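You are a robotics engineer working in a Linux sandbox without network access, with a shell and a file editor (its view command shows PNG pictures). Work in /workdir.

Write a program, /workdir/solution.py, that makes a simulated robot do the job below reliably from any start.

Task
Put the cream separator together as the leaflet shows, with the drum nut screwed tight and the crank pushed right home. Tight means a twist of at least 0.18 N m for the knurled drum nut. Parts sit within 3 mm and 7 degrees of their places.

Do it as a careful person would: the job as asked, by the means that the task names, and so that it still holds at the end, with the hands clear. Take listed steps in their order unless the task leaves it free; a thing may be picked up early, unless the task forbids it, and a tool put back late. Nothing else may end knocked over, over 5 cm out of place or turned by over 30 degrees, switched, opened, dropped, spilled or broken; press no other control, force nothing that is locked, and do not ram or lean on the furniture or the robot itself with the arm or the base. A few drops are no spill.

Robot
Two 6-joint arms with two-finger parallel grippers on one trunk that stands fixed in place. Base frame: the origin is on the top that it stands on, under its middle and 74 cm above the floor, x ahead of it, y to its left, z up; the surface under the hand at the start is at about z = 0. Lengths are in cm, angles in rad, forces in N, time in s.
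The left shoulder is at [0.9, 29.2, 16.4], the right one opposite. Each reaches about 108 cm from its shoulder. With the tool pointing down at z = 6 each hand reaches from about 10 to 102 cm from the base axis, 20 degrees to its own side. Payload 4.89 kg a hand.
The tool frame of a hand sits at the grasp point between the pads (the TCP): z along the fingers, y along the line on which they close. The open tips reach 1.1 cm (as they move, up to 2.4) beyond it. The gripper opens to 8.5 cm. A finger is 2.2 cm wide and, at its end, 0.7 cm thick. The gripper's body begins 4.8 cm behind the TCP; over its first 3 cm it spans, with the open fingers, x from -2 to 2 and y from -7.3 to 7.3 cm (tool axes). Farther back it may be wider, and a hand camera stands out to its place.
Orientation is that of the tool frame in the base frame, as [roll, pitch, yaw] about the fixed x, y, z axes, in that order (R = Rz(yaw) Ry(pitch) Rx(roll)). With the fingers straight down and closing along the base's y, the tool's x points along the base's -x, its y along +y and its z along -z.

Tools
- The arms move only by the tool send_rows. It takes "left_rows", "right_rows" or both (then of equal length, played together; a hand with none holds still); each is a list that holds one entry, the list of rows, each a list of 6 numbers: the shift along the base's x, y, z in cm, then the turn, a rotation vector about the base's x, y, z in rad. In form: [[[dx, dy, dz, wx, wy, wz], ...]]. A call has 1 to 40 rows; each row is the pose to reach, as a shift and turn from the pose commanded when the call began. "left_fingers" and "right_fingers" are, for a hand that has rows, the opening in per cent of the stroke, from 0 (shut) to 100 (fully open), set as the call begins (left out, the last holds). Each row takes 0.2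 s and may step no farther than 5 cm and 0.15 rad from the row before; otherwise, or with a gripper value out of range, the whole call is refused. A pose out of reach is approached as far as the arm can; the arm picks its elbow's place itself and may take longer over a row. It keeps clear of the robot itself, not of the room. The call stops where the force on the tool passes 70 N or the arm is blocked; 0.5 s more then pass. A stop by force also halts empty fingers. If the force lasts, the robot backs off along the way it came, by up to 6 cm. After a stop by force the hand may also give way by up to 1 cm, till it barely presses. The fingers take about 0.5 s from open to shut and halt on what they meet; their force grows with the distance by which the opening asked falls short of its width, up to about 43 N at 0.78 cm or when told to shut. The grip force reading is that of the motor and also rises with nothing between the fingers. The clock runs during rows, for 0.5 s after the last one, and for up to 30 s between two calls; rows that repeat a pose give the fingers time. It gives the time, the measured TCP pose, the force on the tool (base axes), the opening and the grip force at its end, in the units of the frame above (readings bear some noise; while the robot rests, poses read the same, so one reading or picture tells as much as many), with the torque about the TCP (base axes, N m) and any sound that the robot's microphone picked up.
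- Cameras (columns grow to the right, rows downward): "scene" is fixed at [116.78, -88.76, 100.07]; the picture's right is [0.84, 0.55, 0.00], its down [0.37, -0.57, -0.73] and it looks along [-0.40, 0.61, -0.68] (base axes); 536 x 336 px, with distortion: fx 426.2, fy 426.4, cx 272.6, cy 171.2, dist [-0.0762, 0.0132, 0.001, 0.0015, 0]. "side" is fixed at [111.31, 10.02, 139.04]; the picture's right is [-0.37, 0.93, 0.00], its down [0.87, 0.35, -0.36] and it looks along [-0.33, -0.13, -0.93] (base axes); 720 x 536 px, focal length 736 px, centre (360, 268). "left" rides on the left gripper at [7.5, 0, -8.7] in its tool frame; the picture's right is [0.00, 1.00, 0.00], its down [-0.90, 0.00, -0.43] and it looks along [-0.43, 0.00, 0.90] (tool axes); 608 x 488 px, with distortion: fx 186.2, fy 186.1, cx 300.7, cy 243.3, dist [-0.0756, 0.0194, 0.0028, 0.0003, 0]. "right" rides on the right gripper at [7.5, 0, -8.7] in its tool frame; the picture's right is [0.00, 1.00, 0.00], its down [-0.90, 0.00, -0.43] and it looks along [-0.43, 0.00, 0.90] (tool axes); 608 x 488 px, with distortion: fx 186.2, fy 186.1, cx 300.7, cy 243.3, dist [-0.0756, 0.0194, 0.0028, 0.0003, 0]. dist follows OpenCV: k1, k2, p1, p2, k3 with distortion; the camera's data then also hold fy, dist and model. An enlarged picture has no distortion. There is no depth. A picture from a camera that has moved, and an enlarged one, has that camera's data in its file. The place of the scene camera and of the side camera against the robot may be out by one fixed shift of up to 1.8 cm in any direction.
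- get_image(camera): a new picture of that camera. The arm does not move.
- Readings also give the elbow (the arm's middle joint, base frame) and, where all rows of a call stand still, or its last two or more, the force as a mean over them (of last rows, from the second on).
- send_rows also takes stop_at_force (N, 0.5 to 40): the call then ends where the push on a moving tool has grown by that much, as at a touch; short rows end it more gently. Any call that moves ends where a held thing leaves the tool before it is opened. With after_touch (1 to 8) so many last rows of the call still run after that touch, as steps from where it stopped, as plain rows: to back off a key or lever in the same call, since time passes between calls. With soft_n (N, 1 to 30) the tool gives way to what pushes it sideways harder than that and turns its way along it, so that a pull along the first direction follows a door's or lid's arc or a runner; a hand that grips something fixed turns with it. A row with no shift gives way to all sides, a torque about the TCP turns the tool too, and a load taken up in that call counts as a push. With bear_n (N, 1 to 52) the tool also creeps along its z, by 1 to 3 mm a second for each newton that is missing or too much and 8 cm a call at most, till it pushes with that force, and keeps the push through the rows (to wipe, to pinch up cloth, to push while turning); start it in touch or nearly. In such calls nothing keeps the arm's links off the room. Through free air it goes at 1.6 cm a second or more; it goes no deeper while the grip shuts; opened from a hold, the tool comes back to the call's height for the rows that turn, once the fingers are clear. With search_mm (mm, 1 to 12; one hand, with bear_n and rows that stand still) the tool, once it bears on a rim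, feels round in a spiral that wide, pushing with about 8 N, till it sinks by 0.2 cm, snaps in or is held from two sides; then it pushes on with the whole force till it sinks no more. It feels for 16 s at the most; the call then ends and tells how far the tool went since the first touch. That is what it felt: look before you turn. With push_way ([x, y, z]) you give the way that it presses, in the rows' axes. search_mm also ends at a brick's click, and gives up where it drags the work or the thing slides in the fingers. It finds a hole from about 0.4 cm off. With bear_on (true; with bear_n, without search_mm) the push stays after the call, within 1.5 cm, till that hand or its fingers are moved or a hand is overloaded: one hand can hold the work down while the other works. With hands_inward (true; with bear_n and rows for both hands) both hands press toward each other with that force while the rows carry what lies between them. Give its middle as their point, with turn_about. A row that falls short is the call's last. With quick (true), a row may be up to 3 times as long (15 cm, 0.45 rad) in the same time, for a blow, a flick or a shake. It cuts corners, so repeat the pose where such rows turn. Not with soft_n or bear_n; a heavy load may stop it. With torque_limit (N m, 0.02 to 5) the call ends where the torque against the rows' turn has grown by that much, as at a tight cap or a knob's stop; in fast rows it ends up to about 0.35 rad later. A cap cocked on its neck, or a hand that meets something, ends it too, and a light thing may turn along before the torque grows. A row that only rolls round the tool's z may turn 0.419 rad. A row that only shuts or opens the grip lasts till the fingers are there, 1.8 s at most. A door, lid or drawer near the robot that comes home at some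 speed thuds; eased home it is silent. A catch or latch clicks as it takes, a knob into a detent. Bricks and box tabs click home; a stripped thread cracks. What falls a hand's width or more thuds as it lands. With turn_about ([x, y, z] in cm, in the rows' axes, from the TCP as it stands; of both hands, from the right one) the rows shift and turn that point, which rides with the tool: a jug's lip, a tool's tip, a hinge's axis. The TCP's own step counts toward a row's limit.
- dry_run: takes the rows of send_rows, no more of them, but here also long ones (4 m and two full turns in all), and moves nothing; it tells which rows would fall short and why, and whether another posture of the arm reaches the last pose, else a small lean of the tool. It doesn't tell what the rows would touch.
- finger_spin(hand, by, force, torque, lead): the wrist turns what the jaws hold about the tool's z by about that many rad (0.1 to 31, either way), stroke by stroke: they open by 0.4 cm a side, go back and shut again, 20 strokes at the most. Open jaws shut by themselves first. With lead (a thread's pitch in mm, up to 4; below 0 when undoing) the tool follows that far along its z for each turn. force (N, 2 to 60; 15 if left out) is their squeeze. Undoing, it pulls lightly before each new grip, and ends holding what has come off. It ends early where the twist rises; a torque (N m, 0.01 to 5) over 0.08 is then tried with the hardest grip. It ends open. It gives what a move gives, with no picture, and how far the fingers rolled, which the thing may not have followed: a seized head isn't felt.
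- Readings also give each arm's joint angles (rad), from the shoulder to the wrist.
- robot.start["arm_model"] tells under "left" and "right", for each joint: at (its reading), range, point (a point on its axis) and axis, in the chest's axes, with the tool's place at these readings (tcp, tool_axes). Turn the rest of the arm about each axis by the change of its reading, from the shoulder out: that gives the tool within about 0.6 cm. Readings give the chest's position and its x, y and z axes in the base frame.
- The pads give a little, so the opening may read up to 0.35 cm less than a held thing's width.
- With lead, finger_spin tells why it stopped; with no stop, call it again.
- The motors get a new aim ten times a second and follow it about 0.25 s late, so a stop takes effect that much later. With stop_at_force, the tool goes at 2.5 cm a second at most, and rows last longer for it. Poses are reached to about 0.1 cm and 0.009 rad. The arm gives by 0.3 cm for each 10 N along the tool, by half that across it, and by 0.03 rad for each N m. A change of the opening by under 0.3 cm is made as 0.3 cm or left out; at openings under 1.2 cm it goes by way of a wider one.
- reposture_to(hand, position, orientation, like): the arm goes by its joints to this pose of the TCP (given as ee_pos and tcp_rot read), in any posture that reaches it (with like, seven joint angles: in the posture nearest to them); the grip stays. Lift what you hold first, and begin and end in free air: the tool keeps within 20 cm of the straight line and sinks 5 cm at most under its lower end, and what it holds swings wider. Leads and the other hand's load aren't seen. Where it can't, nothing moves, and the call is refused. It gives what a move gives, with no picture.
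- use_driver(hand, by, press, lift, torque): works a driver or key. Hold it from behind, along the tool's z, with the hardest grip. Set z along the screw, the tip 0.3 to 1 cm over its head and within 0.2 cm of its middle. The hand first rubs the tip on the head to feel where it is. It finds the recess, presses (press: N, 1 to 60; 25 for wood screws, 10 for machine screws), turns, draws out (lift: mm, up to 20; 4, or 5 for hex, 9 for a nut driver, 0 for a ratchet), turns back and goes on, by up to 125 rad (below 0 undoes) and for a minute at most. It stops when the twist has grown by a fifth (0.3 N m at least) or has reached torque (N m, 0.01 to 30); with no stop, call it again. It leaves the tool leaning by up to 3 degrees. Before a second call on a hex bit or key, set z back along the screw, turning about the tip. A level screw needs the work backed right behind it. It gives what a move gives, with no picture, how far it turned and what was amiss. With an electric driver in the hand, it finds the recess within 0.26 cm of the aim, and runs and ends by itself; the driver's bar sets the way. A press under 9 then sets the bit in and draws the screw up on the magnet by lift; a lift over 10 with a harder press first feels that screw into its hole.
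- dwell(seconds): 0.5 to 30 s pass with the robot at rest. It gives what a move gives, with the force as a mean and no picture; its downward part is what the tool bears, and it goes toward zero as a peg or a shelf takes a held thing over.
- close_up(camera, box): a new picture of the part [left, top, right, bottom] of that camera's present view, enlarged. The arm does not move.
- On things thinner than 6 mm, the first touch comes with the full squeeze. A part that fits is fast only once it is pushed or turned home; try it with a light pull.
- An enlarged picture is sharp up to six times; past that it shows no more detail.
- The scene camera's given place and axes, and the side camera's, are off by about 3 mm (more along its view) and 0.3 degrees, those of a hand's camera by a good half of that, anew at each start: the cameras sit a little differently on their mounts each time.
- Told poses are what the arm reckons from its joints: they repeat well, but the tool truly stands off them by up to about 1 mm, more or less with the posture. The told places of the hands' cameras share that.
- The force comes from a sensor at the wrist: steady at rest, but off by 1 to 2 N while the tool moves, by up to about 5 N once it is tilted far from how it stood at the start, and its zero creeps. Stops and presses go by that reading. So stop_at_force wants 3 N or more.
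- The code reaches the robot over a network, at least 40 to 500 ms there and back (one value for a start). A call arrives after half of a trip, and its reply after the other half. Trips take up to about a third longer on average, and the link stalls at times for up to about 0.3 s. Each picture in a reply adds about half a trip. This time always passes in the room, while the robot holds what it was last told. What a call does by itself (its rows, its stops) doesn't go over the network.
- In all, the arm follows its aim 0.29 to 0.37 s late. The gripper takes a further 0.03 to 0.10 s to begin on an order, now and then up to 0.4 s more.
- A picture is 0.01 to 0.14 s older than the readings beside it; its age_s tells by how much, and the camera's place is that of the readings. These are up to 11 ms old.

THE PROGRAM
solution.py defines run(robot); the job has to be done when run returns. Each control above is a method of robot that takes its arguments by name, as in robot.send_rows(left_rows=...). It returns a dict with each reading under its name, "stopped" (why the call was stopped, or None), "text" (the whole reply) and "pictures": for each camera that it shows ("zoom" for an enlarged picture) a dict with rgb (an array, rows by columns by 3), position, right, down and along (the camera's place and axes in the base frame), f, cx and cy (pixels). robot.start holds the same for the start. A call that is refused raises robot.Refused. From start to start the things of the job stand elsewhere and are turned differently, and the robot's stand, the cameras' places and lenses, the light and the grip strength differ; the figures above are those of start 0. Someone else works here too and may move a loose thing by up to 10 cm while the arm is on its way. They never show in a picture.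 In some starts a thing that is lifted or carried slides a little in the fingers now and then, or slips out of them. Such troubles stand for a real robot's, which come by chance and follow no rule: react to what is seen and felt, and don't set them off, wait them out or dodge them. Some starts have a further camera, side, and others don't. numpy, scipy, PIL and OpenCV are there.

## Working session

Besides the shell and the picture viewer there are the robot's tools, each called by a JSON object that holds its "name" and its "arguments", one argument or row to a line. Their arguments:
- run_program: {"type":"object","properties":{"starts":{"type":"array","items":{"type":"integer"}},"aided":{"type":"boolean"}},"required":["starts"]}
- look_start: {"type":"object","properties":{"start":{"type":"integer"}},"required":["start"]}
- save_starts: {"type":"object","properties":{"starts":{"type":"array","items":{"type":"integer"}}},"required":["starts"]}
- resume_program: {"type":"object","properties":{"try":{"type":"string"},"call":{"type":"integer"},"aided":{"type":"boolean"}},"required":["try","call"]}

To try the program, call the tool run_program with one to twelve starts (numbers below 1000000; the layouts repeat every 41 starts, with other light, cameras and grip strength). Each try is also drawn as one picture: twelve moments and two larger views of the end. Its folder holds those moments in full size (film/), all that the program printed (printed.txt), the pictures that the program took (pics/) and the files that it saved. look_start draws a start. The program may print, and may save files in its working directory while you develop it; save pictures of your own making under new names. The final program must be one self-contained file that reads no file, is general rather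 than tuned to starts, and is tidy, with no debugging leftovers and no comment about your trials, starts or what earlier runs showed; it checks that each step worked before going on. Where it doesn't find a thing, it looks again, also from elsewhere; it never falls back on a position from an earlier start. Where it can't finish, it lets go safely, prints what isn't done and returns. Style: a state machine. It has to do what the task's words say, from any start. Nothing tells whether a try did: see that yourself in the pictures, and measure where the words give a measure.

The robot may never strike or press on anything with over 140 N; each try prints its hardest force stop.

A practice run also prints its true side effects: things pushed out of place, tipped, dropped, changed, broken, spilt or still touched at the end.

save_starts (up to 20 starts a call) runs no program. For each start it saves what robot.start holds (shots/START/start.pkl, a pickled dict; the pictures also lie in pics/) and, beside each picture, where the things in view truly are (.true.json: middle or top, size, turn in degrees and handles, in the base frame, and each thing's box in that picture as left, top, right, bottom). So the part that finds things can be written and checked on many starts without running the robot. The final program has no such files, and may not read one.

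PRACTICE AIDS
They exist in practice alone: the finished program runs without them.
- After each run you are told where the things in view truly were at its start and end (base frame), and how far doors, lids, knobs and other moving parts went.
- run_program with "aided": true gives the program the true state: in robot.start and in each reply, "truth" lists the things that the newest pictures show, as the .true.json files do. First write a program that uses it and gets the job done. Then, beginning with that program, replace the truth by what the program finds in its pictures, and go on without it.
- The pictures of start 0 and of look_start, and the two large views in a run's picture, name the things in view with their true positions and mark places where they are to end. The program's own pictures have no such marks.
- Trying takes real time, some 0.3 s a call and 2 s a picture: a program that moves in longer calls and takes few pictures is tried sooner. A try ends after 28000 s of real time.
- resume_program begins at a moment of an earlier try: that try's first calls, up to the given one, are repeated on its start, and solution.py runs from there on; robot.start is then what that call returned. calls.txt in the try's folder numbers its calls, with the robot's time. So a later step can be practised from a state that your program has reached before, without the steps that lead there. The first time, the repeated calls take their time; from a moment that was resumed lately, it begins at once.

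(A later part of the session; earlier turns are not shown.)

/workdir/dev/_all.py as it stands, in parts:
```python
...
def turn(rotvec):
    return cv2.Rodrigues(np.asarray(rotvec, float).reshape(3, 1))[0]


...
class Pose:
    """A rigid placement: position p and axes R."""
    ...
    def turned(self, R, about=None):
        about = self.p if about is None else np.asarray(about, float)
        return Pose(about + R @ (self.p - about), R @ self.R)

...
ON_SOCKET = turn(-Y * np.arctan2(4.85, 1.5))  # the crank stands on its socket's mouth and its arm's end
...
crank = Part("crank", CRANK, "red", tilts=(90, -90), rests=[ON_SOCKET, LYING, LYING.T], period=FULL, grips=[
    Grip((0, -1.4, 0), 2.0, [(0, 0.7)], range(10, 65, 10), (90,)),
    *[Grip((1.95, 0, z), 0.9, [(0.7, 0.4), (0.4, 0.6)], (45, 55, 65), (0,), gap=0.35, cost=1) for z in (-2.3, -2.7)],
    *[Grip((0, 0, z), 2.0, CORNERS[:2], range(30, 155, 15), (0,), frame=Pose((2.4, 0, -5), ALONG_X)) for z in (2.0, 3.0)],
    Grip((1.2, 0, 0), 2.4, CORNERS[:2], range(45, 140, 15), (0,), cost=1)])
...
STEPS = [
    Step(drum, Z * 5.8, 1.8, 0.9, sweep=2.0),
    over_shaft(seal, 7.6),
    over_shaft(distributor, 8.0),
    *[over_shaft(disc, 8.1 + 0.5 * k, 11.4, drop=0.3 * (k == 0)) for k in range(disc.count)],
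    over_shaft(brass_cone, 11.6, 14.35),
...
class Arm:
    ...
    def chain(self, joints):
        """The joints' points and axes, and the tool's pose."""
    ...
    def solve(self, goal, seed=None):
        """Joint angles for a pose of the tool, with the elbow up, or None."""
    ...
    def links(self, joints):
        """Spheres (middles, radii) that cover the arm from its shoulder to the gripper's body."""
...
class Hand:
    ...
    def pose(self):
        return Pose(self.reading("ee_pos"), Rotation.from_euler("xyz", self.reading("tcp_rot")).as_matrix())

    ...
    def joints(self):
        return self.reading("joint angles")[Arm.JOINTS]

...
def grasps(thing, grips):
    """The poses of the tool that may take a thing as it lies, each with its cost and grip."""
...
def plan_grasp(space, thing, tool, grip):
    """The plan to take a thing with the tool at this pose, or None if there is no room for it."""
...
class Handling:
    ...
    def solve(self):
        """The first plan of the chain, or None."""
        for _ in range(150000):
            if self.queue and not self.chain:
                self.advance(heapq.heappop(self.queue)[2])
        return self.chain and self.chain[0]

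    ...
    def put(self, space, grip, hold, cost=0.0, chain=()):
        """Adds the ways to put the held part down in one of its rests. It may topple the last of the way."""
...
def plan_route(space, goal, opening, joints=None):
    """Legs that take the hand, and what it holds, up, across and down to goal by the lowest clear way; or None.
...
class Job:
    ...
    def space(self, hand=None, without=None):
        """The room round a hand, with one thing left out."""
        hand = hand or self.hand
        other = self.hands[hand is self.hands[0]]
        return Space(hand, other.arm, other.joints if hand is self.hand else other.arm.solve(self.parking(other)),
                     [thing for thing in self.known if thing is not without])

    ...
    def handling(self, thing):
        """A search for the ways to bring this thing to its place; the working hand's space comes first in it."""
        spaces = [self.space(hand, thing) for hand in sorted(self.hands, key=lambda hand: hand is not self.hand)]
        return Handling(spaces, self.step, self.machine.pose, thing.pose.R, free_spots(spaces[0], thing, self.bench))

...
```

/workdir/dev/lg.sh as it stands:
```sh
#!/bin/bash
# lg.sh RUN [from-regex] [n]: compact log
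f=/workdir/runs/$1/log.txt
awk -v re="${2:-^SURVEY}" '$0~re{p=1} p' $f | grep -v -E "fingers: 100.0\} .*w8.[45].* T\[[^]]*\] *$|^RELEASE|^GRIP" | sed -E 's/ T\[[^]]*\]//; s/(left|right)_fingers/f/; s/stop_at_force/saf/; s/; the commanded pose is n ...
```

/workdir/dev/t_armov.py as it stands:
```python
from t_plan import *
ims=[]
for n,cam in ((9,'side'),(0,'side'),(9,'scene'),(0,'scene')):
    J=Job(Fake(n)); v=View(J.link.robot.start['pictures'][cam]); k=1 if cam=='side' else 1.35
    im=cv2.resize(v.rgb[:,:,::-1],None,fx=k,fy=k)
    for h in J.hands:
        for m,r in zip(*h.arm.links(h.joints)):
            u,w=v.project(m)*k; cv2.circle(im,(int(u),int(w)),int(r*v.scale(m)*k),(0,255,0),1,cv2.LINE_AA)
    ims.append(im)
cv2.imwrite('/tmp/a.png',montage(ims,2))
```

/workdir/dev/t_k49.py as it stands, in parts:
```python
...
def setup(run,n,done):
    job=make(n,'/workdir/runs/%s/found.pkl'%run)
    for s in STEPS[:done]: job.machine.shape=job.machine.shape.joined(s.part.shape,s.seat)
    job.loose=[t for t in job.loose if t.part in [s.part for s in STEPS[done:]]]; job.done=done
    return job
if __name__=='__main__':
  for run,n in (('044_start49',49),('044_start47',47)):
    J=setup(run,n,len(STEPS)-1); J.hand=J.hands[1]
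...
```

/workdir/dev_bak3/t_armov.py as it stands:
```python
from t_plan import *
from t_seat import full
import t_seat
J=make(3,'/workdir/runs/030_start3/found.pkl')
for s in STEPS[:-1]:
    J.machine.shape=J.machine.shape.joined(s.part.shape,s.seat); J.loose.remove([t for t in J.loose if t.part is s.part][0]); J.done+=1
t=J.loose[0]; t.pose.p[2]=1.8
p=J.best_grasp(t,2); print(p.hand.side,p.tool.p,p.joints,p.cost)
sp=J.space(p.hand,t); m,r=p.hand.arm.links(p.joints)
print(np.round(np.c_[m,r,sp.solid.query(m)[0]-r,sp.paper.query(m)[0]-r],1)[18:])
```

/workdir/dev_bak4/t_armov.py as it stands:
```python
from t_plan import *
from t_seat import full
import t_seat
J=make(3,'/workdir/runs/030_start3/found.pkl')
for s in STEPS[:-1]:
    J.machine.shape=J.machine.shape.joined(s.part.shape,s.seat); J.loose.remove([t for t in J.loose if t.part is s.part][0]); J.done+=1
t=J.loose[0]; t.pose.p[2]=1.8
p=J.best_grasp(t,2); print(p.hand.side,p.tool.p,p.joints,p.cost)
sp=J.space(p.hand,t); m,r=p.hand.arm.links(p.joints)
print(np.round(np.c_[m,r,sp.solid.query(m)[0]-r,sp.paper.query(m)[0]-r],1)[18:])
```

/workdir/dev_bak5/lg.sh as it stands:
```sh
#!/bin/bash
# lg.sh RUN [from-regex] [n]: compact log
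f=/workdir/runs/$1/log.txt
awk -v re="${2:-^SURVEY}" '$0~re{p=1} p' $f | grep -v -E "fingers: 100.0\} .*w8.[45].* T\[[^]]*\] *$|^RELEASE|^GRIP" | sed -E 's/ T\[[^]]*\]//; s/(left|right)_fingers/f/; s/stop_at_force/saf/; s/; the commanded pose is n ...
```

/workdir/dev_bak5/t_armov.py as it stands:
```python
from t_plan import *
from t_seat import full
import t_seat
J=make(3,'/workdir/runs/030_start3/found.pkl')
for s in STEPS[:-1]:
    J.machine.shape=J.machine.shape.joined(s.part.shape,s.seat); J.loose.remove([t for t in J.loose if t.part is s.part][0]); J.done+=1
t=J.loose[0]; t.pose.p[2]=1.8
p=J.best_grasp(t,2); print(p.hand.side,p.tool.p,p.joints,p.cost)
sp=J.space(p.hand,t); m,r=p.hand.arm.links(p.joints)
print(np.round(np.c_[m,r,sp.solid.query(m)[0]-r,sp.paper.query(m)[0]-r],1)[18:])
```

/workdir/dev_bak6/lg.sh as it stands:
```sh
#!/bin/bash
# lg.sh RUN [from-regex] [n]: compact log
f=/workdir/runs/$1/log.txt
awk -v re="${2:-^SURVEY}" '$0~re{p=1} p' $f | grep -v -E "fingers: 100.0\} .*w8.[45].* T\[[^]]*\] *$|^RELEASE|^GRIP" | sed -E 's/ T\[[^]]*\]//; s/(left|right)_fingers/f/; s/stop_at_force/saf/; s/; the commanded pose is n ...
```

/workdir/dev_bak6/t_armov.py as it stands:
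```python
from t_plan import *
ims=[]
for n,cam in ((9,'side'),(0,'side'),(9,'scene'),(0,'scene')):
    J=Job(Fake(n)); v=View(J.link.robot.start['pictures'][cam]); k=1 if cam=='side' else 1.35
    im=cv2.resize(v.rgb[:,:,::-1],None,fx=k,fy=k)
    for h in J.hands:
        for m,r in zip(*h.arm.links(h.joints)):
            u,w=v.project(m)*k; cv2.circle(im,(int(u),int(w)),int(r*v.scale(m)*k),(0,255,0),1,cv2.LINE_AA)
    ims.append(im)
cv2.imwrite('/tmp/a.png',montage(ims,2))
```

```bash
cd /workdir/dev; grep -n -i -B1 -A12 "crank" b_parts.py | head -120; grep -n -i -A3 "crank" b_table.py | head -80; grep -n -A22 "^STAND" b_parts.py
```

```text
45-SEAT_LEVEL = 5.4  # of the stand's steel plate
46:SHAFT_LEVEL = 7.5  # of the crank shaft
47-SHAFT_END = 10.9
48-
49-STAND = Shape(
50-    Lathe([(4.6, 1.4), (4.6, 5.0), (4.65, 5.0), (4.65, SEAT_LEVEL), (3.98, SEAT_LEVEL), (3.98, 6.3), (3.82, 6.5),
51-           (3.68, 6.5), (3.68, SEAT_LEVEL), (0, SEAT_LEVEL)], plain=(0, 1)),
52-    Block((-0.5, -0.5, SEAT_LEVEL), (0.5, 0.5, 6.7)),
53-    Block((8.6, -0.5, SHAFT_LEVEL - 0.5), (SHAFT_END, 0.5, SHAFT_LEVEL + 0.5)),
54-    Lathe([(0, 5.6), (2.8, 5.9), (2.8, 8.4), (0, 8.8)], Pose((0, 0, SHAFT_LEVEL), ALONG_X)),
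55-    Block((5.75, -1.77, 1.4), (8.45, 1.77, 5.4)),
56-    Block((-6.4, -6.2, 0.2), (8.8, 6.2, 1.35), trim=1.8))
57-DRUM = Shape(
58-    Lathe([(0, 1.5), (3.1, 1.5), (3.1, 1.8), (2.47, 1.8), (2.47, 2.02), (2.3, 2.2), (0.6, 2.2), (0.6, 9.62),
--
86-STOPPER = Shape(Lathe([(0, 0), (0.33, 0), (0.5, 0.3), (0.5, 6.3)]), Block((-1.7, -0.57, 6.3), (1.7, 0.57, 7.5), trim=0.15))
87:# The crank's origin is the mouth of its socket; x runs out along the shaft, z from the handle to the hub.
88:CRANK = Shape(Block((0, -1, -1), (2.4, 1, 1)), Block((1.5, -0.55, -5.85), (2.4, 0.55, -1), trim=0.15),
89-              Lathe([(0, 0), (0.7, 0), (1, 0.45), (1, 3.75), (0.7, 4.2), (0, 4.2)], Pose((2.4, 0, -5), ALONG_X), plain=(2, 3)))
90-PEG = [(0.95, 0.8), (0.95, 2.9), (0.72, 2.9), (0.72, 3.3), (0, 3.3)]
91-PEDESTAL = Shape(Lathe([(2.64, 0.8), (2.64, 1.7), (2.08, 1.7), (2.08, 2.1), (0, 2.1)]))  # the seal's, at the tray's origin
92-HOLDER = np.array([8.4, 8.4, 0.8])  # the foot of the stopper's holder
93-TRAY = Shape(
94-    Block((-4.25, -12.65, 0), (29.45, 21.05, 0.8)), Block((-0.42, -8.82, 0.8), (0.42, -7.98, 1.7)),
95-    Block(HOLDER - [1.12, 1.12, 0], HOLDER + [1.12, 1.12, 1.6]),
96-    *[Lathe(PEG, Pose((x, y, 0))) for x in (16.8, 25.2) for y in (-8.4, 0, 8.4, 16.8)])
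97-MAT = Shape(Block((-16.85, -12.45, 0), (16.85, 12.45, 0.8)))
98-TUB = Shape(Block((-13.4, -8.1, 0), (13.4, 8.1, 8), trim=2))
99-LEAFLET = Shape(Block((-0.3, -21, 0.2), (0, 21, 30.2), Pose(R=turn(-Y * np.pi / 6))))
56:ON_SOCKET = turn(-Y * np.arctan2(4.85, 1.5))  # the crank stands on its socket's mouth and its arm's end
57-CORNERS = [(0, 0.8), (0.55, 0.55), (0.8, 0.3)]
58-
59-
--
108:crank = Part("crank", CRANK, "red", tilts=(90, -90), rests=[ON_SOCKET, LYING, LYING.T], period=FULL, grips=[
109-    Grip((0, -1.4, 0), 2.0, [(0, 0.7)], range(10, 65, 10), (90,)),
110-    *[Grip((1.95, 0, z), 0.9, [(0.7, 0.4), (0.4, 0.6)], (45, 55, 65), (0,), gap=0.35, cost=1) for z in (-2.3, -2.7)],
111-    *[Grip((0, 0, z), 2.0, CORNERS[:2], range(30, 155, 15), (0,), frame=Pose((2.4, 0, -5), ALONG_X)) for z in (2.0, 3.0)],
--
149:    Step(crank, (8.8, 0, SHAFT_LEVEL), 3.0, 2.1, way=X, drop=1.2)]
49:STAND = Shape(
50-    Lathe([(4.6, 1.4), (4.6, 5.0), (4.65, 5.0), (4.65, SEAT_LEVEL), (3.98, SEAT_LEVEL), (3.98, 6.3), (3.82, 6.5),
51-           (3.68, 6.5), (3.68, SEAT_LEVEL), (0, SEAT_LEVEL)], plain=(0, 1)),
52-    Block((-0.5, -0.5, SEAT_LEVEL), (0.5, 0.5, 6.7)),
53-    Block((8.6, -0.5, SHAFT_LEVEL - 0.5), (SHAFT_END, 0.5, SHAFT_LEVEL + 0.5)),
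54-    Lathe([(0, 5.6), (2.8, 5.9), (2.8, 8.4), (0, 8.8)], Pose((0, 0, SHAFT_LEVEL), ALONG_X)),
55-    Block((5.75, -1.77, 1.4), (8.45, 1.77, 5.4)),
56-    Block((-6.4, -6.2, 0.2), (8.8, 6.2, 1.35), trim=1.8))
57-DRUM = Shape(
58-    Lathe([(0, 1.5), (3.1, 1.5), (3.1, 1.8), (2.47, 1.8), (2.47, 2.02), (2.3, 2.2), (0.6, 2.2), (0.6, 9.62),
59-           (0.48, 9.8), (0, 9.8)]),
60-    Block((-1.27, -1.27, 0), (1.27, 1.27, 1.5)))
61-SEAL = Shape(Lathe([(2.54, 0), (3.05, 0), (3.05, 0.4), (2.54, 0.4), (2.54, 0)]))
62-DISTRIBUTOR = Shape(Lathe([(0.76, 0), (2.15, 0), (2.15, 0.08), (0.97, 1.2), (0.85, 1.2), (0.85, 4.5), (0.77, 4.6),
63-                           (0.64, 4.6), (0.64, 0.12), (0.76, 0)]))
64-DISC = Shape(Lathe([(2.36, 0), (2.6, 0), (1.3, 1.28), (1.3, 1.42), (1.14, 1.61), (0.915, 1.61), (0.915, 1.22),
65-                    (1.22, 1.22), (2.36, 0)]))
66-BRASS_CONE = Shape(Lathe([(2.36, 0), (2.6, 0), (1.31, 1.27), (1.31, 1.42), (1.0, 1.42), (1.0, 2.2), (0.66, 2.2),
67-                          (0.66, 1.25), (1.22, 1.25), (2.36, 0)]))
68-HOOD = Shape(Lathe([(2.83, 0), (3, 0), (3, 4), (1.5, 5.5), (1.5, 6.3), (0.65, 6.3), (0.65, 6.15), (2.73, 3.9),
69-                    (2.73, 0.15), (2.83, 0)], plain=(7,)))
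70-NUT = Shape(Lathe([(0.63, 0), (1.5, 0), (1.5, 1.0), (1.45, 1.1), (0.63, 1.1), (0.63, 0)], plain=(2,)))
71-STEEL_SPOUT = Shape(
```

```bash
cd /workdir/dev; cat b_table.py; for n in 49 56 55 60 45 43 63; do echo == $n; W=130 ./lg.sh 044_start$n "^AIM crank" 300 | grep -v -E "fit machine|^ plan|onlook|f: 0.0" | awk '/fit crank/{c++; if(c>1) next} !/fit crank/{c=0} 1' | grep -E "INSERT|saf|bear|fit crank|^crank" | head -20; done
```

```text
class Grip:
    """A way to hold a part: the point between the pads, and the part's width there.

    The fingers close along the x of frame (the part's own, if left out). They and the point are turned about its z
    by one of spins, and lean about the closing line to either side by one of leans. bites tell where on the pads
    the point may lie: how far from their middle line and from their ends. gap is the room left on each side when
    they are open, ask the opening that is asked to hold the part. The hand comes and goes along its fingers, unless
    the grip is plumb. Fingers that stand out under the part let it go short of its place, by drop.
    """

    def __init__(self, point, width, bites, leans=(0,), spins=range(0, 180, 15), gap=0.5, ask=0.0, cost=0.0,
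                 frame=Pose(), plumb=False, drop=0.0):
        self.point, self.width, self.frame, self.plumb = np.array(point, float), width, frame, plumb
        self.bites = sorted({(side * aside, deep) for aside, deep in bites for side in (-1, 1)})
        self.leans, self.spins = np.radians(np.union1d(leans, np.negative(leans))), np.radians(spins)
        self.open, self.ask, self.cost, self.drop = min(width + 2 * gap, 8.5), ask, cost, drop

    def way_out(self, tool):
        return Z if self.plumb else -tool.axis

    def holds(self):
        """Each pose of the tool in the part's frame, with what it costs."""
        found = []
        for spin, lean, flip, (aside, deep) in itertools.product(self.spins, self.leans, (1, -1), self.bites):
            R = turn(Z * spin) @ turn(X * lean) @ np.c_[flip * Y, flip * X, -Z]
            tool = Pose(turn(Z * spin) @ self.point - R @ [aside, 0, tip_reach(self.width) - deep], R)
            found.append((self.cost + abs(lean) + 0.4 * abs(aside), self.frame @ tool))
        return found


class Part:
    """A kind of thing: its shape and colour, how it is wont to rest, and its grips.

    tilts are its turns about its own x as it is wont to lie, rests the turns in which to put it down, best first.
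    From a tilt of up to rights it falls upright by itself. period is the turn about its axis that leaves it looking
    the same (0 for a turned part). A thing with a round core is found by that core first.
    """

    def __init__(self, name, shape, colour="plain", grips=(), count=1, tilts=(0,), rests=(np.eye(3),), rights=0,
                 period=0.0, cored=False):
        self.name, self.shape, self.colour, self.grips, self.count = name, shape, colour, grips, count
        self.tilts, self.rests, self.rights, self.period = np.radians(tilts), rests, np.radians(rights), period
        self.core = Shape(shape.pieces[0]) if cored else None

    def at_rest(self, R):
        """Whether the part lies in one of its rests with these axes."""
        return any(R[2] @ rest[2] > 0.97 if self.period else abs(R[2, 2] - rest[2, 2]) < 0.03 for rest in self.rests)


FULL = 2 * np.pi
SLANTS = (15, 30, 45, 55, 65, 80, 95, 110, 125)
LYING = turn(X * np.pi / 2)
ON_SOCKET = turn(-Y * np.arctan2(4.85, 1.5))  # the crank stands on its socket's mouth and its arm's end
CORNERS = [(0, 0.8), (0.55, 0.55), (0.8, 0.3)]


def by_tube(height):
    """The grip on a spout's tube, which leaves it at this height."""
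    return Grip((0, 0, 2.9), 1.3, CORNERS[:2], (20, 35, 50, 70, 90), range(0, 180, 30), cost=3,
                frame=Pose((4.2, 0, height), swing(Z, (4.95, 0, -0.55))))


stand = Part("stand", STAND, "any", period=FULL, cored=True)
tray = Part("tray", TRAY, period=FULL)
mat = Part("mat", MAT, period=np.pi)
leaflet = Part("leaflet", LEAFLET, period=FULL)
tub = Part("tub", TUB, period=np.pi)
pedestal = Part("pedestal", PEDESTAL)
FIXTURES = [tray, mat, leaflet, tub, pedestal]

drum = Part("drum bottom", DRUM, tilts=(0, 40, 107), rights=15, grips=[
    Grip((0, 0, 8.3), 1.2, [(0, 1.5)]), Grip((0, 0, 5.5), 1.2, CORNERS[:2], SLANTS, cost=0.5),
    Grip((0, 0, 1.65), 6.2, CORNERS[:2], SLANTS[2:], cost=2)])
WALL = dict(width=0.5, bites=[(1.1, 0)], leans=(45,), gap=0.4, plumb=True)
seal = Part("seal", SEAL, "red", grips=[Grip((2.82, 0, 0.06), **WALL, spins=range(0, 360, 30), drop=0.4)])
RAISED_WALL = [Grip((2.82, 0, -0.1), **WALL, spins=(spin,), cost=abs(spin) / 30, drop=0.5) for spin in (0, -15, 15)]
ON_RIM = [Grip((3.42, 0, 0.5), 0, [(0, 0)], spins=(0,), gap=0), Grip((0, 3.82, 0.5), 0, [(0, 0)], spins=(-90,), gap=0)]
BEHIND_RIM = [Grip((-4.05, 0, 0), 0, [(0, 0)], spins=(0,), gap=0), Grip((0, -4.45, 0), 0, [(0, 0)], spins=(-90,), gap=0)]
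distributor = Part("distributor", DISTRIBUTOR, rights=40, grips=[
    Grip((0, 0, 3.5), 1.7, [(0, 1.2)]), Grip((0, 0, 3.0), 1.7, CORNERS, SLANTS, cost=0.5)])
BY_RIM = Grip((0, 0, 0), 5.2, CORNERS, (0, *SLANTS), cost=2, drop=0.55)
disc = Part("cone disc", DISC, count=7, rights=70, grips=[
    Grip((0, 0, 0), 5.2, [(0, 0.78)], drop=0.55), Grip((0, 0, 1.35), 2.6, [(0, 0.4)], ask=2.2, cost=1), BY_RIM])
brass_cone = Part("brass cone", BRASS_CONE, "brass", rights=65, grips=[Grip((0, 0, 1.85), 2.0, [(0, 0.35)]), BY_RIM])
hood = Part("hood", HOOD, rights=40, grips=[
    Grip((0, 0, 3.2), 6.0, [(0, 1.0)]), Grip((0, 0, 5.9), 3.0, [(0, 0.35)], cost=1),
    Grip((0, 0, 3.0), 6.0, [(0, 0.8)], SLANTS, cost=1)])
nut = Part("drum nut", NUT, "brass", rights=62, grips=[
    Grip((0, 0, 0.6), 2.9, [(0, 0.35)]), Grip((0, 0, 0.55), 2.9, CORNERS[1:], SLANTS, cost=2)])
steel_spout = Part("steel spout", STEEL_SPOUT, rights=50, period=FULL, cored=True, grips=[
    Grip((0, 0, 5.35), 7.9, [(0, 0.4)]), by_tube(3.5)])
cream_spout = Part("cream spout", CREAM_SPOUT, rights=50, period=FULL, cored=True, grips=[
    Grip((0, 0, 5.45), 4.85, [(0, 0.5)]), Grip((0, 0, 5.45), 4.85, CORNERS[2:], SLANTS[:5], cost=2), by_tube(2.6)])
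chamber = Part("float chamber", CHAMBER, rights=45, grips=[Grip((0, 0, 2.2), 5.8, [(0, 0.8)], (0, *SLANTS))])
TO_POUR = Grip((0, 0, 2.2), 5.8, [(0, 1.2)], (62, 70))
milk_float = Part("float", FLOAT, rights=70, grips=[
    Grip((0, 0, 1.55), 1.2, [(0, 0.38)], gap=0.3), Grip((0, 0, 0.5), 4.4, CORNERS, (0, *SLANTS), cost=2)])
tank = Part("tank", TANK, rights=70, grips=[
    Grip((0, 0, 2.0), 1.8, [(0, 0.7)]), Grip((0, 0, 2.0), 1.8, CORNERS[1:2], (15, 30), cost=1),
    Grip((0, 0, 0.3), 6.7, CORNERS[2:], (110, 125), cost=2)])
stopper = Part("stopper", STOPPER, "dark", tilts=(90,), rests=[LYING], period=np.pi, grips=[
    Grip((0, 0, 6.9), 3.4, [(0, 0.45), (0.75, 0.35), (0.8, 0.25)], (0, *SLANTS[:-1]), (0,), gap=0.4),
    *[Grip((0, 0, z), 1.0, [(0, 0.35), (0.8, 0.25)], SLANTS[:-1], (0,), gap=0.4, cost=0.5) for z in (2.5, 3.5, 4.5)],
    Grip((0, 0, 6.9), 1.14, [(0, 0.5)], spins=(90,), cost=0.3)])
crank = Part("crank", CRANK, "red", tilts=(90, -90), rests=[ON_SOCKET, LYING, LYING.T], period=FULL, grips=[
    Grip((0, -1.4, 0), 2.0, [(0, 0.7)], range(10, 65, 10), (90,)),
    *[Grip((1.95, 0, z), 0.9, [(0.7, 0.4), (0.4, 0.6)], (45, 55, 65), (0,), gap=0.35, cost=1) for z in (-2.3, -2.7)],
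    *[Grip((0, 0, z), 2.0, CORNERS[:2], range(30, 155, 15), (0,), frame=Pose((2.4, 0, -5), ALONG_X)) for z in (2.0, 3.0)],
    Grip((1.2, 0, 0), 2.4, CORNERS[:2], range(45, 140, 15), (0,), cost=1)])
REVERSIBLE = [seal, nut]  # either way up


class Step:
    """One step of the leaflet: where a part sits in the stand's frame, and how it gets there.

    It comes along way from a distance of travel, takes hold at a distance of mouth and is let go at a distance of
    drop. It is then pressed with press, and the wrist must be free to turn clockwise by sweep.
    """

    def __init__(self, part, place, travel, mouth, yaw=0.0, way=Z, drop=0.0, press=0.0, sweep=0.0):
        self.part, self.seat = part, upright(place, np.radians(yaw))
        self.travel, self.mouth, self.way, self.drop, self.press, self.sweep = travel, mouth, way, drop, press, sweep


SHAFT_TOP = 15.6  # of the seated drum bottom


def over_shaft(part, height, mouth=SHAFT_TOP, **how):
    return Step(part, Z * height, SHAFT_TOP + 0.7 - height, mouth - height, **how)


STEPS = [
    Step(drum, Z * 5.8, 1.8, 0.9, sweep=2.0),
    over_shaft(seal, 7.6),
    over_shaft(distributor, 8.0),
    *[over_shaft(disc, 8.1 + 0.5 * k, 11.4, drop=0.3 * (k == 0)) for k in range(disc.count)],
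    over_shaft(brass_cone, 11.6, 14.35),
    over_shaft(hood, 8.0, 9.45, press=10),
    over_shaft(nut, 14.35, drop=0.9, sweep=4.0),
    Step(steel_spout, Z * 5.9, 10.5, 0.7, yaw=195, press=8),
    Step(cream_spout, Z * 11.0, 5.4, 0.7, yaw=280, press=8),
    Step(chamber, Z * 16.1, 1.6, 0.7, press=8),
    Step(milk_float, Z * 17.1, 3.0, 2.3),
    Step(tank, Z * 18.6, 1.8, 0.8, press=8),
    Step(stopper, Z * 19.6, 2.6, 1.6, press=5),
    Step(crank, (8.8, 0, SHAFT_LEVEL), 3.0, 2.1, way=X, drop=1.2)]
== 49
 fit crank s0.50 n258 d[0.1,0.14,-0.03] -> [56.88,1.45,7.4] y-93 t0.7 err [0.07,0.18,-0.02] t0 #228
INSERT crank right t=1183 c425
 c426  {saf: 4.0} -> [56.7,1.44,8.88] w1.99 F[-0.7,1.8,0.0] load [56.95,4.03,7.48] y-93 t0.3 
 c430  {saf: 4.0} -> [56.74,0.05,8.95] w0.00 F[0.7,0.1,1.5]  
 c431  {bear_n: 10.0} -> [56.8,0.72,9.05] w0.00 F[0.1,-1.8,1.5]  
 fit crank s0.37 n92 d[-0.09,-0.29,0.02] -> [56.85,5.1,7.48] y-92 t1.2 err [-0.01,0.45,0.03] t3 #230
 fit crank s0.54 n654 d[-0.08,-0.41,-0.03] -> [56.91,4.68,7.41] y-92 t2.3 err [0.01,0.09,-0.13] t3 #236
crank: it doesn't sit in its place
 c444  {saf: 4.0} -> [56.76,1.11,9.03] w0.00 F[-0.1,-1.2,0.7]  
 c445  {bear_n: 10.0} -> [56.79,1.16,9.04] w0.00 F[-1.4,-8.6,3.1]  
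 fit crank s0.45 n101 d[0.0,-0.21,0.02] -> [56.98,5.13,7.45] y-94 t0.9 err [-0.0,0.17,0.01] t2 #252
 fit crank s0.48 n128 d[-0.05,-0.06,-0.0] -> [56.93,5.28,7.43] y-93 t0.3 err [-0.07,0.28,0.05] t2 #262
== 56
 fit crank s0.46 n179 d[-0.13,0.07,-0.19] -> [59.33,-3.84,7.26] y-54 t0.9 err [-0.08,0.09,-0.1] t0 #228
INSERT crank right t=1302 c439
 c440  {saf: 4.0} -> [59.95,-4.5,8.46] w2.00 F[-0.1,-0.7,2.8] load [58.01,-2.11,7.42] y-53 t0.2 
 c445  {saf: 4.0} -> [60.25,-5.18,9.04] w0.00 F[0.7,-0.1,-0.1]  
 c446  {bear_n: 10.0} -> [59.79,-4.53,9.07] w0.00 F[1.7,-1.4,1.5]  
 fit crank s0.49 n77 d[0.26,-0.35,-0.04] -> [57.53,-1.45,7.41] y-55 t1.7 err [-0.12,0.11,-0.08] t3 #236
 fit crank s0.51 n647 d[0.35,-0.38,-0.07] -> [57.6,-1.48,7.32] y-56 t2.7 err [-0.11,0.1,-0.23] t3 #242
crank: it doesn't sit in its place
 c459  {saf: 4.0} -> [59.6,-4.23,8.93] w0.00 F[1.3,-0.6,0.1]  
 c460  {bear_n: 10.0} -> [59.57,-4.19,8.98] w0.00 F[5.3,-6.6,0.1]  
 fit crank s0.51 n80 d[0.19,-0.27,-0.03] -> [57.22,-1.06,7.36] y-53 t1.1 err [-0.12,0.13,-0.1] t2 #258
 fit crank s0.52 n648 d[-0.0,-0.07,-0.05] -> [57.24,-1.16,7.31] y-53 t2.1 err [-0.12,0.09,-0.21] t2 #264
 fit crank s0.54 n61 d[-0.02,0.02,-0.01] -> [57.25,-1.15,7.38] y-53 t0.7 err [-0.1,0.03,-0.06] t2 #274
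== 55
 fit crank s0.58 n196 d[-0.06,-0.25,-0.16] -> [54.32,23.83,7.2] y96 t1.1 err [-0.08,-0.15,-0.14] t0 #221
INSERT crank left t=1354 c440
 c441  {saf: 4.0} -> [54.44,24.64,8.42] w2.00 F[-0.7,1.2,-2.2] load [54.63,21.47,7.38] y95 t0.4 
 c446  {saf: 4.0} -> [54.33,25.51,8.96] w0.00 F[0.2,-0.3,-0.1]  
 c447  {bear_n: 10.0} -> [54.39,24.87,9.01] w0.00 F[0.0,2.1,0.5]  
 fit crank s0.44 n95 d[0.01,0.57,-0.07] -> [54.73,20.81,7.34] y95 t0.9 err [-0.06,-0.12,-0.09] t3 #223
 fit crank s0.56 n643 d[-0.03,0.54,-0.15] -> [54.71,20.99,7.2] y94 t2.9 err [-0.02,-0.05,-0.36] t3 #229
crank: it doesn't sit in its place
 c460  {saf: 4.0} -> [54.43,24.37,8.85] w0.00 F[0.5,0.6,-0.3]  
 c461  {bear_n: 10.0} -> [54.44,24.34,8.86] w0.00 F[-0.1,8.9,-0.2]  
 fit crank s0.53 n102 d[0.03,0.15,-0.11] -> [54.73,20.36,7.26] y95 t2.9 err [-0.03,-0.28,-0.3] t2 #245
 fit crank s0.36 n125 d[-0.01,-0.06,-0.03] -> [54.68,20.58,7.33] y94 t0.1 err [-0.05,0.07,-0.07] t2 #255
== 60
 fit crank s0.45 n199 d[-0.07,-0.02,-0.27] -> [51.31,17.09,7.16] y87 t0.9 err [-0.11,0.02,-0.09] t0 #239
INSERT crank left t=1664 c507
 c508  {saf: 4.0} -> [51.38,18.51,8.46] w1.99 F[-1.3,-4.6,-3.8] load [51.14,15.61,7.4] y86 t0.3 
 c509  {bear_n: 8.0,search_mm: 3.0} -> [50.15,16.49,8.52] w1.99 F[-0.5,0.7,-5.5] load [49.93,13.61,7.41] y87 t0.8 the left tool we
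 c515  {saf: 4.0} -> [51.34,18.55,9.04] w0.00 F[-1.2,-0.1,-0.2]  
 c516  {bear_n: 10.0} -> [51.24,17.79,8.99] w0.00 F[-0.7,1.4,0.5]  
 fit crank s0.09 n54 d[0.0,0.15,-0.01] -> [50.99,13.64,7.4] y85 t0.4 err [1.06,-0.27,0.01] t3 #247
 fit crank s0.48 n687 d[-0.05,0.42,0.03] -> [49.91,14.16,7.48] y87 t2.6 err [-0.1,0.14,-0.07] t3 #253
crank: it doesn't sit in its place
 c529  {saf: 4.0} -> [50.06,17.51,9.01] w0.00 F[-0.8,0.1,-0.1]  
 c530  {bear_n: 10.0} -> [50.06,17.46,9.02] w0.00 F[-0.8,8.4,1.4]  
 fit crank s0.56 n162 d[-0.03,-0.01,0.02] -> [49.93,13.54,7.47] y90 t2.0 err [-0.11,-0.13,-0.03] t2 #269
 fit crank s0.42 n120 d[-0.02,-0.04,-0.02] -> [49.97,13.78,7.39] y89 t1.0 err [-0.09,0.13,-0.07] t2 #279
== 45
 fit crank s0.44 n254 d[0.02,0.01,0.02] -> [62.88,7.43,7.54] y28 t3.3 err [0.06,0.1,-0.04] t4 #343
INSERT crank left t=2166 c670
 c671  {saf: 4.0} -> [63.11,7.93,8.46] w1.99 F[0.8,0.6,1.3] load [60.66,6.71,7.43] y27 t0.2 
 c676  {saf: 4.0} -> [64.41,8.62,8.97] w0.00 F[0.2,-0.3,-2.6]  
 c677  {bear_n: 10.0} -> [63.99,8.41,9.07] w0.00 F[5.2,1.2,-2.1]  
 fit crank s0.18 n169 d[0.09,0.09,-0.04] -> [59.48,6.14,7.37] y28 t3.1 err [-0.99,-0.54,0.0] t7 #351
 fit crank s0.16 n659 d[0.05,0.0,-0.01] -> [59.55,6.15,7.43] y27 t2.3 err [-0.9,-0.5,0.11] t7 #357
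crank: it doesn't sit in its place
 c690  {saf: 4.0} -> [63.94,8.42,8.99] w0.00 F[-0.2,-1.1,-2.1]  
 c691  {bear_n: 10.0} -> [63.26,8.12,9.09] w0.00 F[2.6,-0.1,-1.5]  
 fit crank s0.46 n180 d[0.62,0.36,0.07] -> [59.86,6.34,7.51] y27 t3.0 err [-0.21,-0.02,0.05] t3 #373
 fit crank s0.54 n620 d[0.67,0.33,0.11] -> [60.17,6.46,7.57] y28 t3.3 err [0.07,0.12,0.09] t3 #379
crank: it doesn't sit in its place
 c704  {saf: 4.0} -> [62.82,7.8,8.99] w0.00 F[1.5,-0.5,-1.6]  
 c705  {bear_n: 10.0} -> [62.75,7.79,9.11] w0.00 F[7.4,3.7,-1.2]  
 fit crank s0.47 n181 d[-0.0,0.06,0.07] -> [59.24,6.04,7.53] y27 t1.8 err [-0.17,-0.01,0.03] t2 #395
 fit crank s0.51 n112 d[-0.13,-0.05,0.0] -> [59.59,6.15,7.42] y27 t0.3 err [0.22,0.15,0.01] t2 #405
== 43
 fit crank s0.56 n295 d[0.01,-0.14,-0.06] -> [69.55,12.89,7.24] y9 t0.6 err [-0.1,-0.04,-0.16] t1 #231
INSERT crank left t=1380 c474
 c475  {saf: 4.0} -> [68.42,14.52,5.61] w0.88 F[0.4,-0.8,-0.9] load [66.84,12.03,7.27] y10 t0.1 
 c480  {saf: 4.0} -> [69.87,12.58,8.8] w0.00 F[0.5,0.0,-0.1]  
 c481  {bear_n: 10.0} -> [69.8,12.57,8.91] w0.00 F[8.7,-0.1,-0.3]  
 fit crank s0.49 n107 d[-0.02,-0.07,0.02] -> [65.54,11.95,7.3] y10 t1.9 err [-0.59,-0.01,-0.2] t2 #233
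 fit crank s0.48 n656 d[0.04,-0.04,-0.03] -> [65.98,12.02,7.22] y10 t1.6 err [-0.14,0.08,-0.28] t2 #239
 fit crank s0.51 n153 d[0.03,-0.03,-0.06] -> [66.05,12.1,7.24] y10 t1.4 err [-0.05,0.12,-0.23] t2 #249
== 63
 fit crank s0.50 n224 d[0.04,0.35,0.0] -> [38.79,7.36,7.5] y174 t1.6 err [0.0,0.12,0.0] t1 #290
INSERT crank right t=1666 c557
 c558  {saf: 4.0} -> [37.89,5.15,5.66] w0.87 F[-1.3,0.3,1.9] load [40.09,7.28,7.49] y174 t0.2 
 c559  {bear_n: 8.0,search_mm: 3.0} -> [39.93,4.81,5.7] w0.87 F[-6.4,0.4,1.6] load [42.08,7.04,7.46] y175 t1.8 the right tool went
 c564  {saf: 4.0} -> [37.52,7.68,9.05] w0.00 F[-0.3,-0.6,1.5]  
 c565  {bear_n: 10.0} -> [38.36,7.55,9.12] w0.00 F[-1.6,-1.0,1.8]  
 fit crank s0.36 n124 d[-0.04,0.05,-0.04] -> [42.38,6.86,7.5] y172 t0.7 err [0.24,0.11,0.07] t2 #292
 fit crank s0.48 n107 d[-0.03,-0.01,-0.02] -> [42.18,6.75,7.4] y173 t0.6 err [0.03,-0.03,-0.03] t2 #302
```

```bash
cd /workdir/runs/044_start52; ls o24[5-9]* o25[0-3]*; grep -E "c45[2-7] " log.txt | cut -c1-220; python3 /workdir/dev/ut.py /tmp/a.png 3 0.7 o250* o251* ../044_start54/o228* ../044_start54/o229* ../044_start54/o250* ../044_start55/o223*
```

```text
o245_aim_crank.jpg
o246_aim_crank.jpg
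o247_aim_crank.jpg
o248_aim_crank.jpg
o249_aim_crank.jpg
o250_check_machine.jpg
o251_check_crank.jpg
o252_check_crank.jpg
o253_check_crank.jpg
    c453  {right_fingers: 0.0} -> [54.79, 5.82, 9.0] w0.00 F[0.1, 0.8, 0.9] T[-0.16, -0.02, 0.03]  
    c454  {stop_at_force: 4.0} -> [54.01, 7.42, 9.08] w0.00 F[0.4, -0.2, -0.2] T[-0.01, 0.01, 0.02]  
    c455  {bear_n: 10.0} -> [53.61, 8.08, 9.13] w0.00 F[1.0, -0.9, 0.2] T[-0.1, -0.03, 0.02]  
```

View /tmp/a.png

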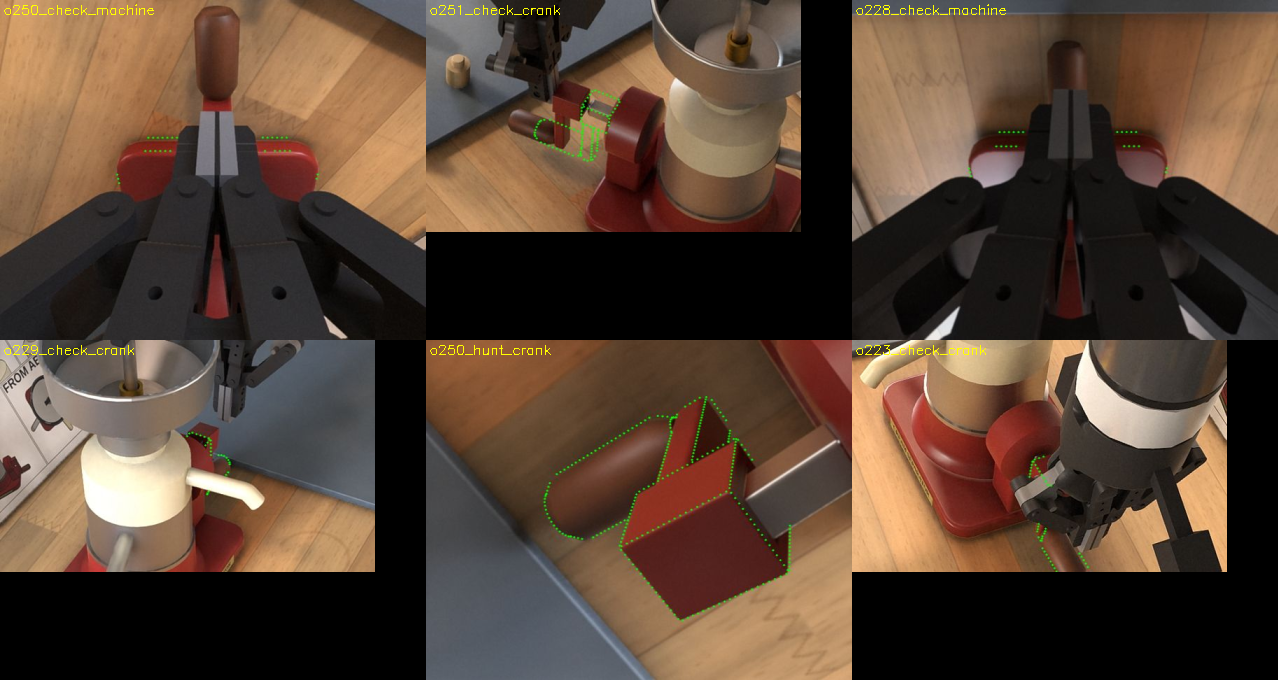

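```bash
cd /workdir/dev; cat > t_k47.py <<'E'
from t_k49 import *
J=setup('044_start47',47,len(STEPS)-1); J.hand=h=J.hands[1]
t=J.loose[0]; t.pose=Pose([45.83,-16.14,1.05],turn(Z*-np.pi/2)@ON_SOCKET)
print(np.degrees(t.pose.yaw),np.degrees(t.pose.tilt))
search=J.handling(t)
best=[(np.linalg.norm(tool.p-[45.83,-15.63,3.94]),tool,grip) for c,tool,grip in grasps(t,crank.grips)]
best.sort(key=lambda b:b[0]); sp=J.space()
def rep(j):
    m,r=h.arm.links(j); e=sp.solid.query(m)[0]-r; k=e.argmin(); d=sp.paper.query(m)[0]-r; i=d.argmin()
    o=(np.linalg.norm(m[:,None]-sp.other,axis=2)-sp.other_radii).min(1)-r
    return 'solid %.1f sphere %d/%d r%.1f %s pt %s | paper %.1f sph %d %s| other %.1f'%(e[k],k,len(m),r[k],m[k].round(1),sp.solid.data[sp.solid.query(m[k])[1]].round(1),d[i],i,m[i].round(1),o.min())
for d,tool,grip in best[:2]:
    p=plan_grasp(J.space(without=t),t,tool,grip); print(d,p and p.joints.round(2))
    if p and p.joints[5]>0: plan=p
put(h,Pose([45.83,-12.72,8.62],plan.tool.R),plan.joints); print(rep(h.joints))
for yaw in (1.2,-1.2):
        aside=h.pose.turned(turn(Z*yaw),t.middle); j=h.arm.solve(aside,h.joints)
        if j is None: continue
        legs=plan_route(sp,aside,None,j); print(yaw,aside.p.round(2),j.round(2),rep(j),legs and len(legs))
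        if legs:
            jj=h.joints
            for leg in legs:
                for P in (leg if isinstance(leg,list) else [leg]):
                    jj=h.arm.solve(P,jj); print('    ',P.p.round(1),jj.round(2),rep(jj))
P,A,T=h.arm.chain(h.arm.home); print(P.round(1),A.round(2),T.p)
E
python3 t_k47.py; python3 t_armov.py
```

```text
-90.0 72.81429385577523
0.11873673889162951 [ 0.61  0.61  1.86  2.82  1.11 -0.87]
0.11873673889162951 [0.61 0.61 1.86 2.82 1.11 2.27]
solid 3.9 sphere 66/70 r4.4 [45.8 -1.1 26.6] pt [53.9 -0.1 25. ] | paper 7.2 sph 58 [36.3  6.5 25. ]| other 34.6
1.2 [ 39.51 -17.05   8.62] [ 0.97  0.53  1.87  2.89  1.88 -2.62] solid 10.1 sphere 0/70 r6.0 [ 6.  42.  16.4] pt [19.5 44.4  8. ] | paper -3.9 sph 59 [22.5 -5.3 24.4]| other 16.9 None
-1.2 [ 52.15 -17.05   8.62] [0.58 0.85 1.03 1.52 1.11 0.87] solid 0.9 sphere 54/70 r4.5 [60.6 -1.  32.5] pt [60.7 -0.8 27.1] | paper 5.7 sph 19 [14.7 19.8 33.6]| other 32.0 3
     [ 45.8 -12.7  16.6] [0.57 0.35 1.84 2.52 1.1  2.22] solid 5.3 sphere 69/70 r4.4 [45.8 -5.  28.6] pt [54.4 -2.  25. ] | paper 11.2 sph 58 [36.3  6.5 33. ]| other 32.4
     [ 47.  -13.5  16.1] [0.57 0.39 1.76 2.42 1.1  2.1 ] solid 4.2 sphere 69/70 r4.4 [47.6 -6.2 28.3] pt [54.6 -2.5 25. ] | paper 13.2 sph 58 [38.3  5.2 33.6]| other 32.5
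     [ 48.  -14.1  15.6] [0.57 0.44 1.68 2.33 1.1  1.98] solid 3.3 sphere 69/70 r4.4 [49.2 -7.3 28. ] pt [55.1 -3.4 25. ] | paper 15.2 sph 58 [40.3  3.9 34.2]| other 32.9
     [ 48.9 -14.7  15.2] [0.57 0.48 1.6  2.23 1.1  1.85] solid 2.6 sphere 69/70 r4.4 [50.8 -8.3 27.7] pt [55.7 -4.2 25. ] | paper 14.4 sph 17 [ 6.7 25.1 35.3]| other 33.4
     [ 49.7 -15.3  14.8] [0.58 0.52 1.52 2.13 1.1  1.73] solid 2.2 sphere 69/70 r4.4 [52.2 -9.3 27.4] pt [56.4 -4.9 25. ] | paper 13.5 sph 17 [ 7.3 24.7 34.9]| other 33.4
     [ 50.3 -15.7  14.4] [0.58 0.56 1.44 2.03 1.11 1.61] solid 2.0 sphere 69/70 r4.4 [ 53.6 -10.2  27.1] pt [56.8 -5.2 25. ] | paper 12.6 sph 18 [ 9.  23.6 36.4]| other 33.2
     [ 50.9 -16.1  14.1] [0.58 0.6  1.37 1.93 1.11 1.48] solid 2.0 sphere 69/70 r4.4 [ 54.8 -11.1  26.7] pt [57.7 -5.7 25. ] | paper 11.6 sph 18 [ 9.7 23.1 35.8]| other 33.0
     [ 51.4 -16.4  13.8] [0.58 0.65 1.29 1.83 1.11 1.36] solid 2.0 sphere 68/70 r4.4 [ 56.7 -11.1  28.5] pt [58.6 -6.1 25. ] | paper 10.6 sph 18 [10.4 22.7 35.3]| other 32.9
     [ 51.7 -16.7  13.5] [0.58 0.69 1.21 1.73 1.11 1.24] solid 2.2 sphere 68/70 r4.4 [ 57.8 -11.9  28.2] pt [59.1 -6.2 25. ] | paper 9.7 sph 18 [11.  22.2 34.6]| other 33.0
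     [ 52.  -16.9  13.3] [0.58 0.73 1.13 1.63 1.11 1.11] solid 2.5 sphere 68/70 r4.4 [ 58.9 -12.6  27.8] pt [59.6 -6.3 25. ] | paper 8.6 sph 19 [13.  21.  35.7]| other 32.7
     [ 52.1 -17.   13.2] [0.58 0.77 1.05 1.53 1.11 0.99] solid 2.9 sphere 68/70 r4.4 [ 59.8 -13.2  27.5] pt [60.1 -6.4 25. ] | paper 7.6 sph 19 [13.6 20.5 35. ]| other 32.4
     [ 52.2 -17.   13.1] [0.58 0.82 0.97 1.43 1.11 0.87] solid 3.3 sphere 68/70 r4.4 [ 60.5 -13.8  27.1] pt [60.6 -6.4 25. ] | paper 6.5 sph 19 [14.3 20.1 34.2]| other 32.1
     [ 52.2 -17.    8.6] [0.58 0.85 1.03 1.52 1.11 0.87] solid 0.9 sphere 54/70 r4.5 [60.6 -1.  32.5] pt [60.7 -0.8 27.1] | paper 5.7 sph 19 [14.7 19.8 33.6]| other 32.0
[[ 6.  42.  16.4]
 [ 1.5 29.  16.4]
 [12.9 38.9 58.2]
 [49.6 26.4 53. ]
 [45.5 14.3 53. ]
 [55.  11.1 43. ]] [[ 0.    0.   -1.  ]
 [ 0.32  0.95  0.  ]
 [ 0.32  0.95  0.  ]
 [-0.32 -0.95  0.  ]
 [ 0.95 -0.32  0.  ]
 [-0.    0.    1.  ]] [55.01 11.1  28.84]
```

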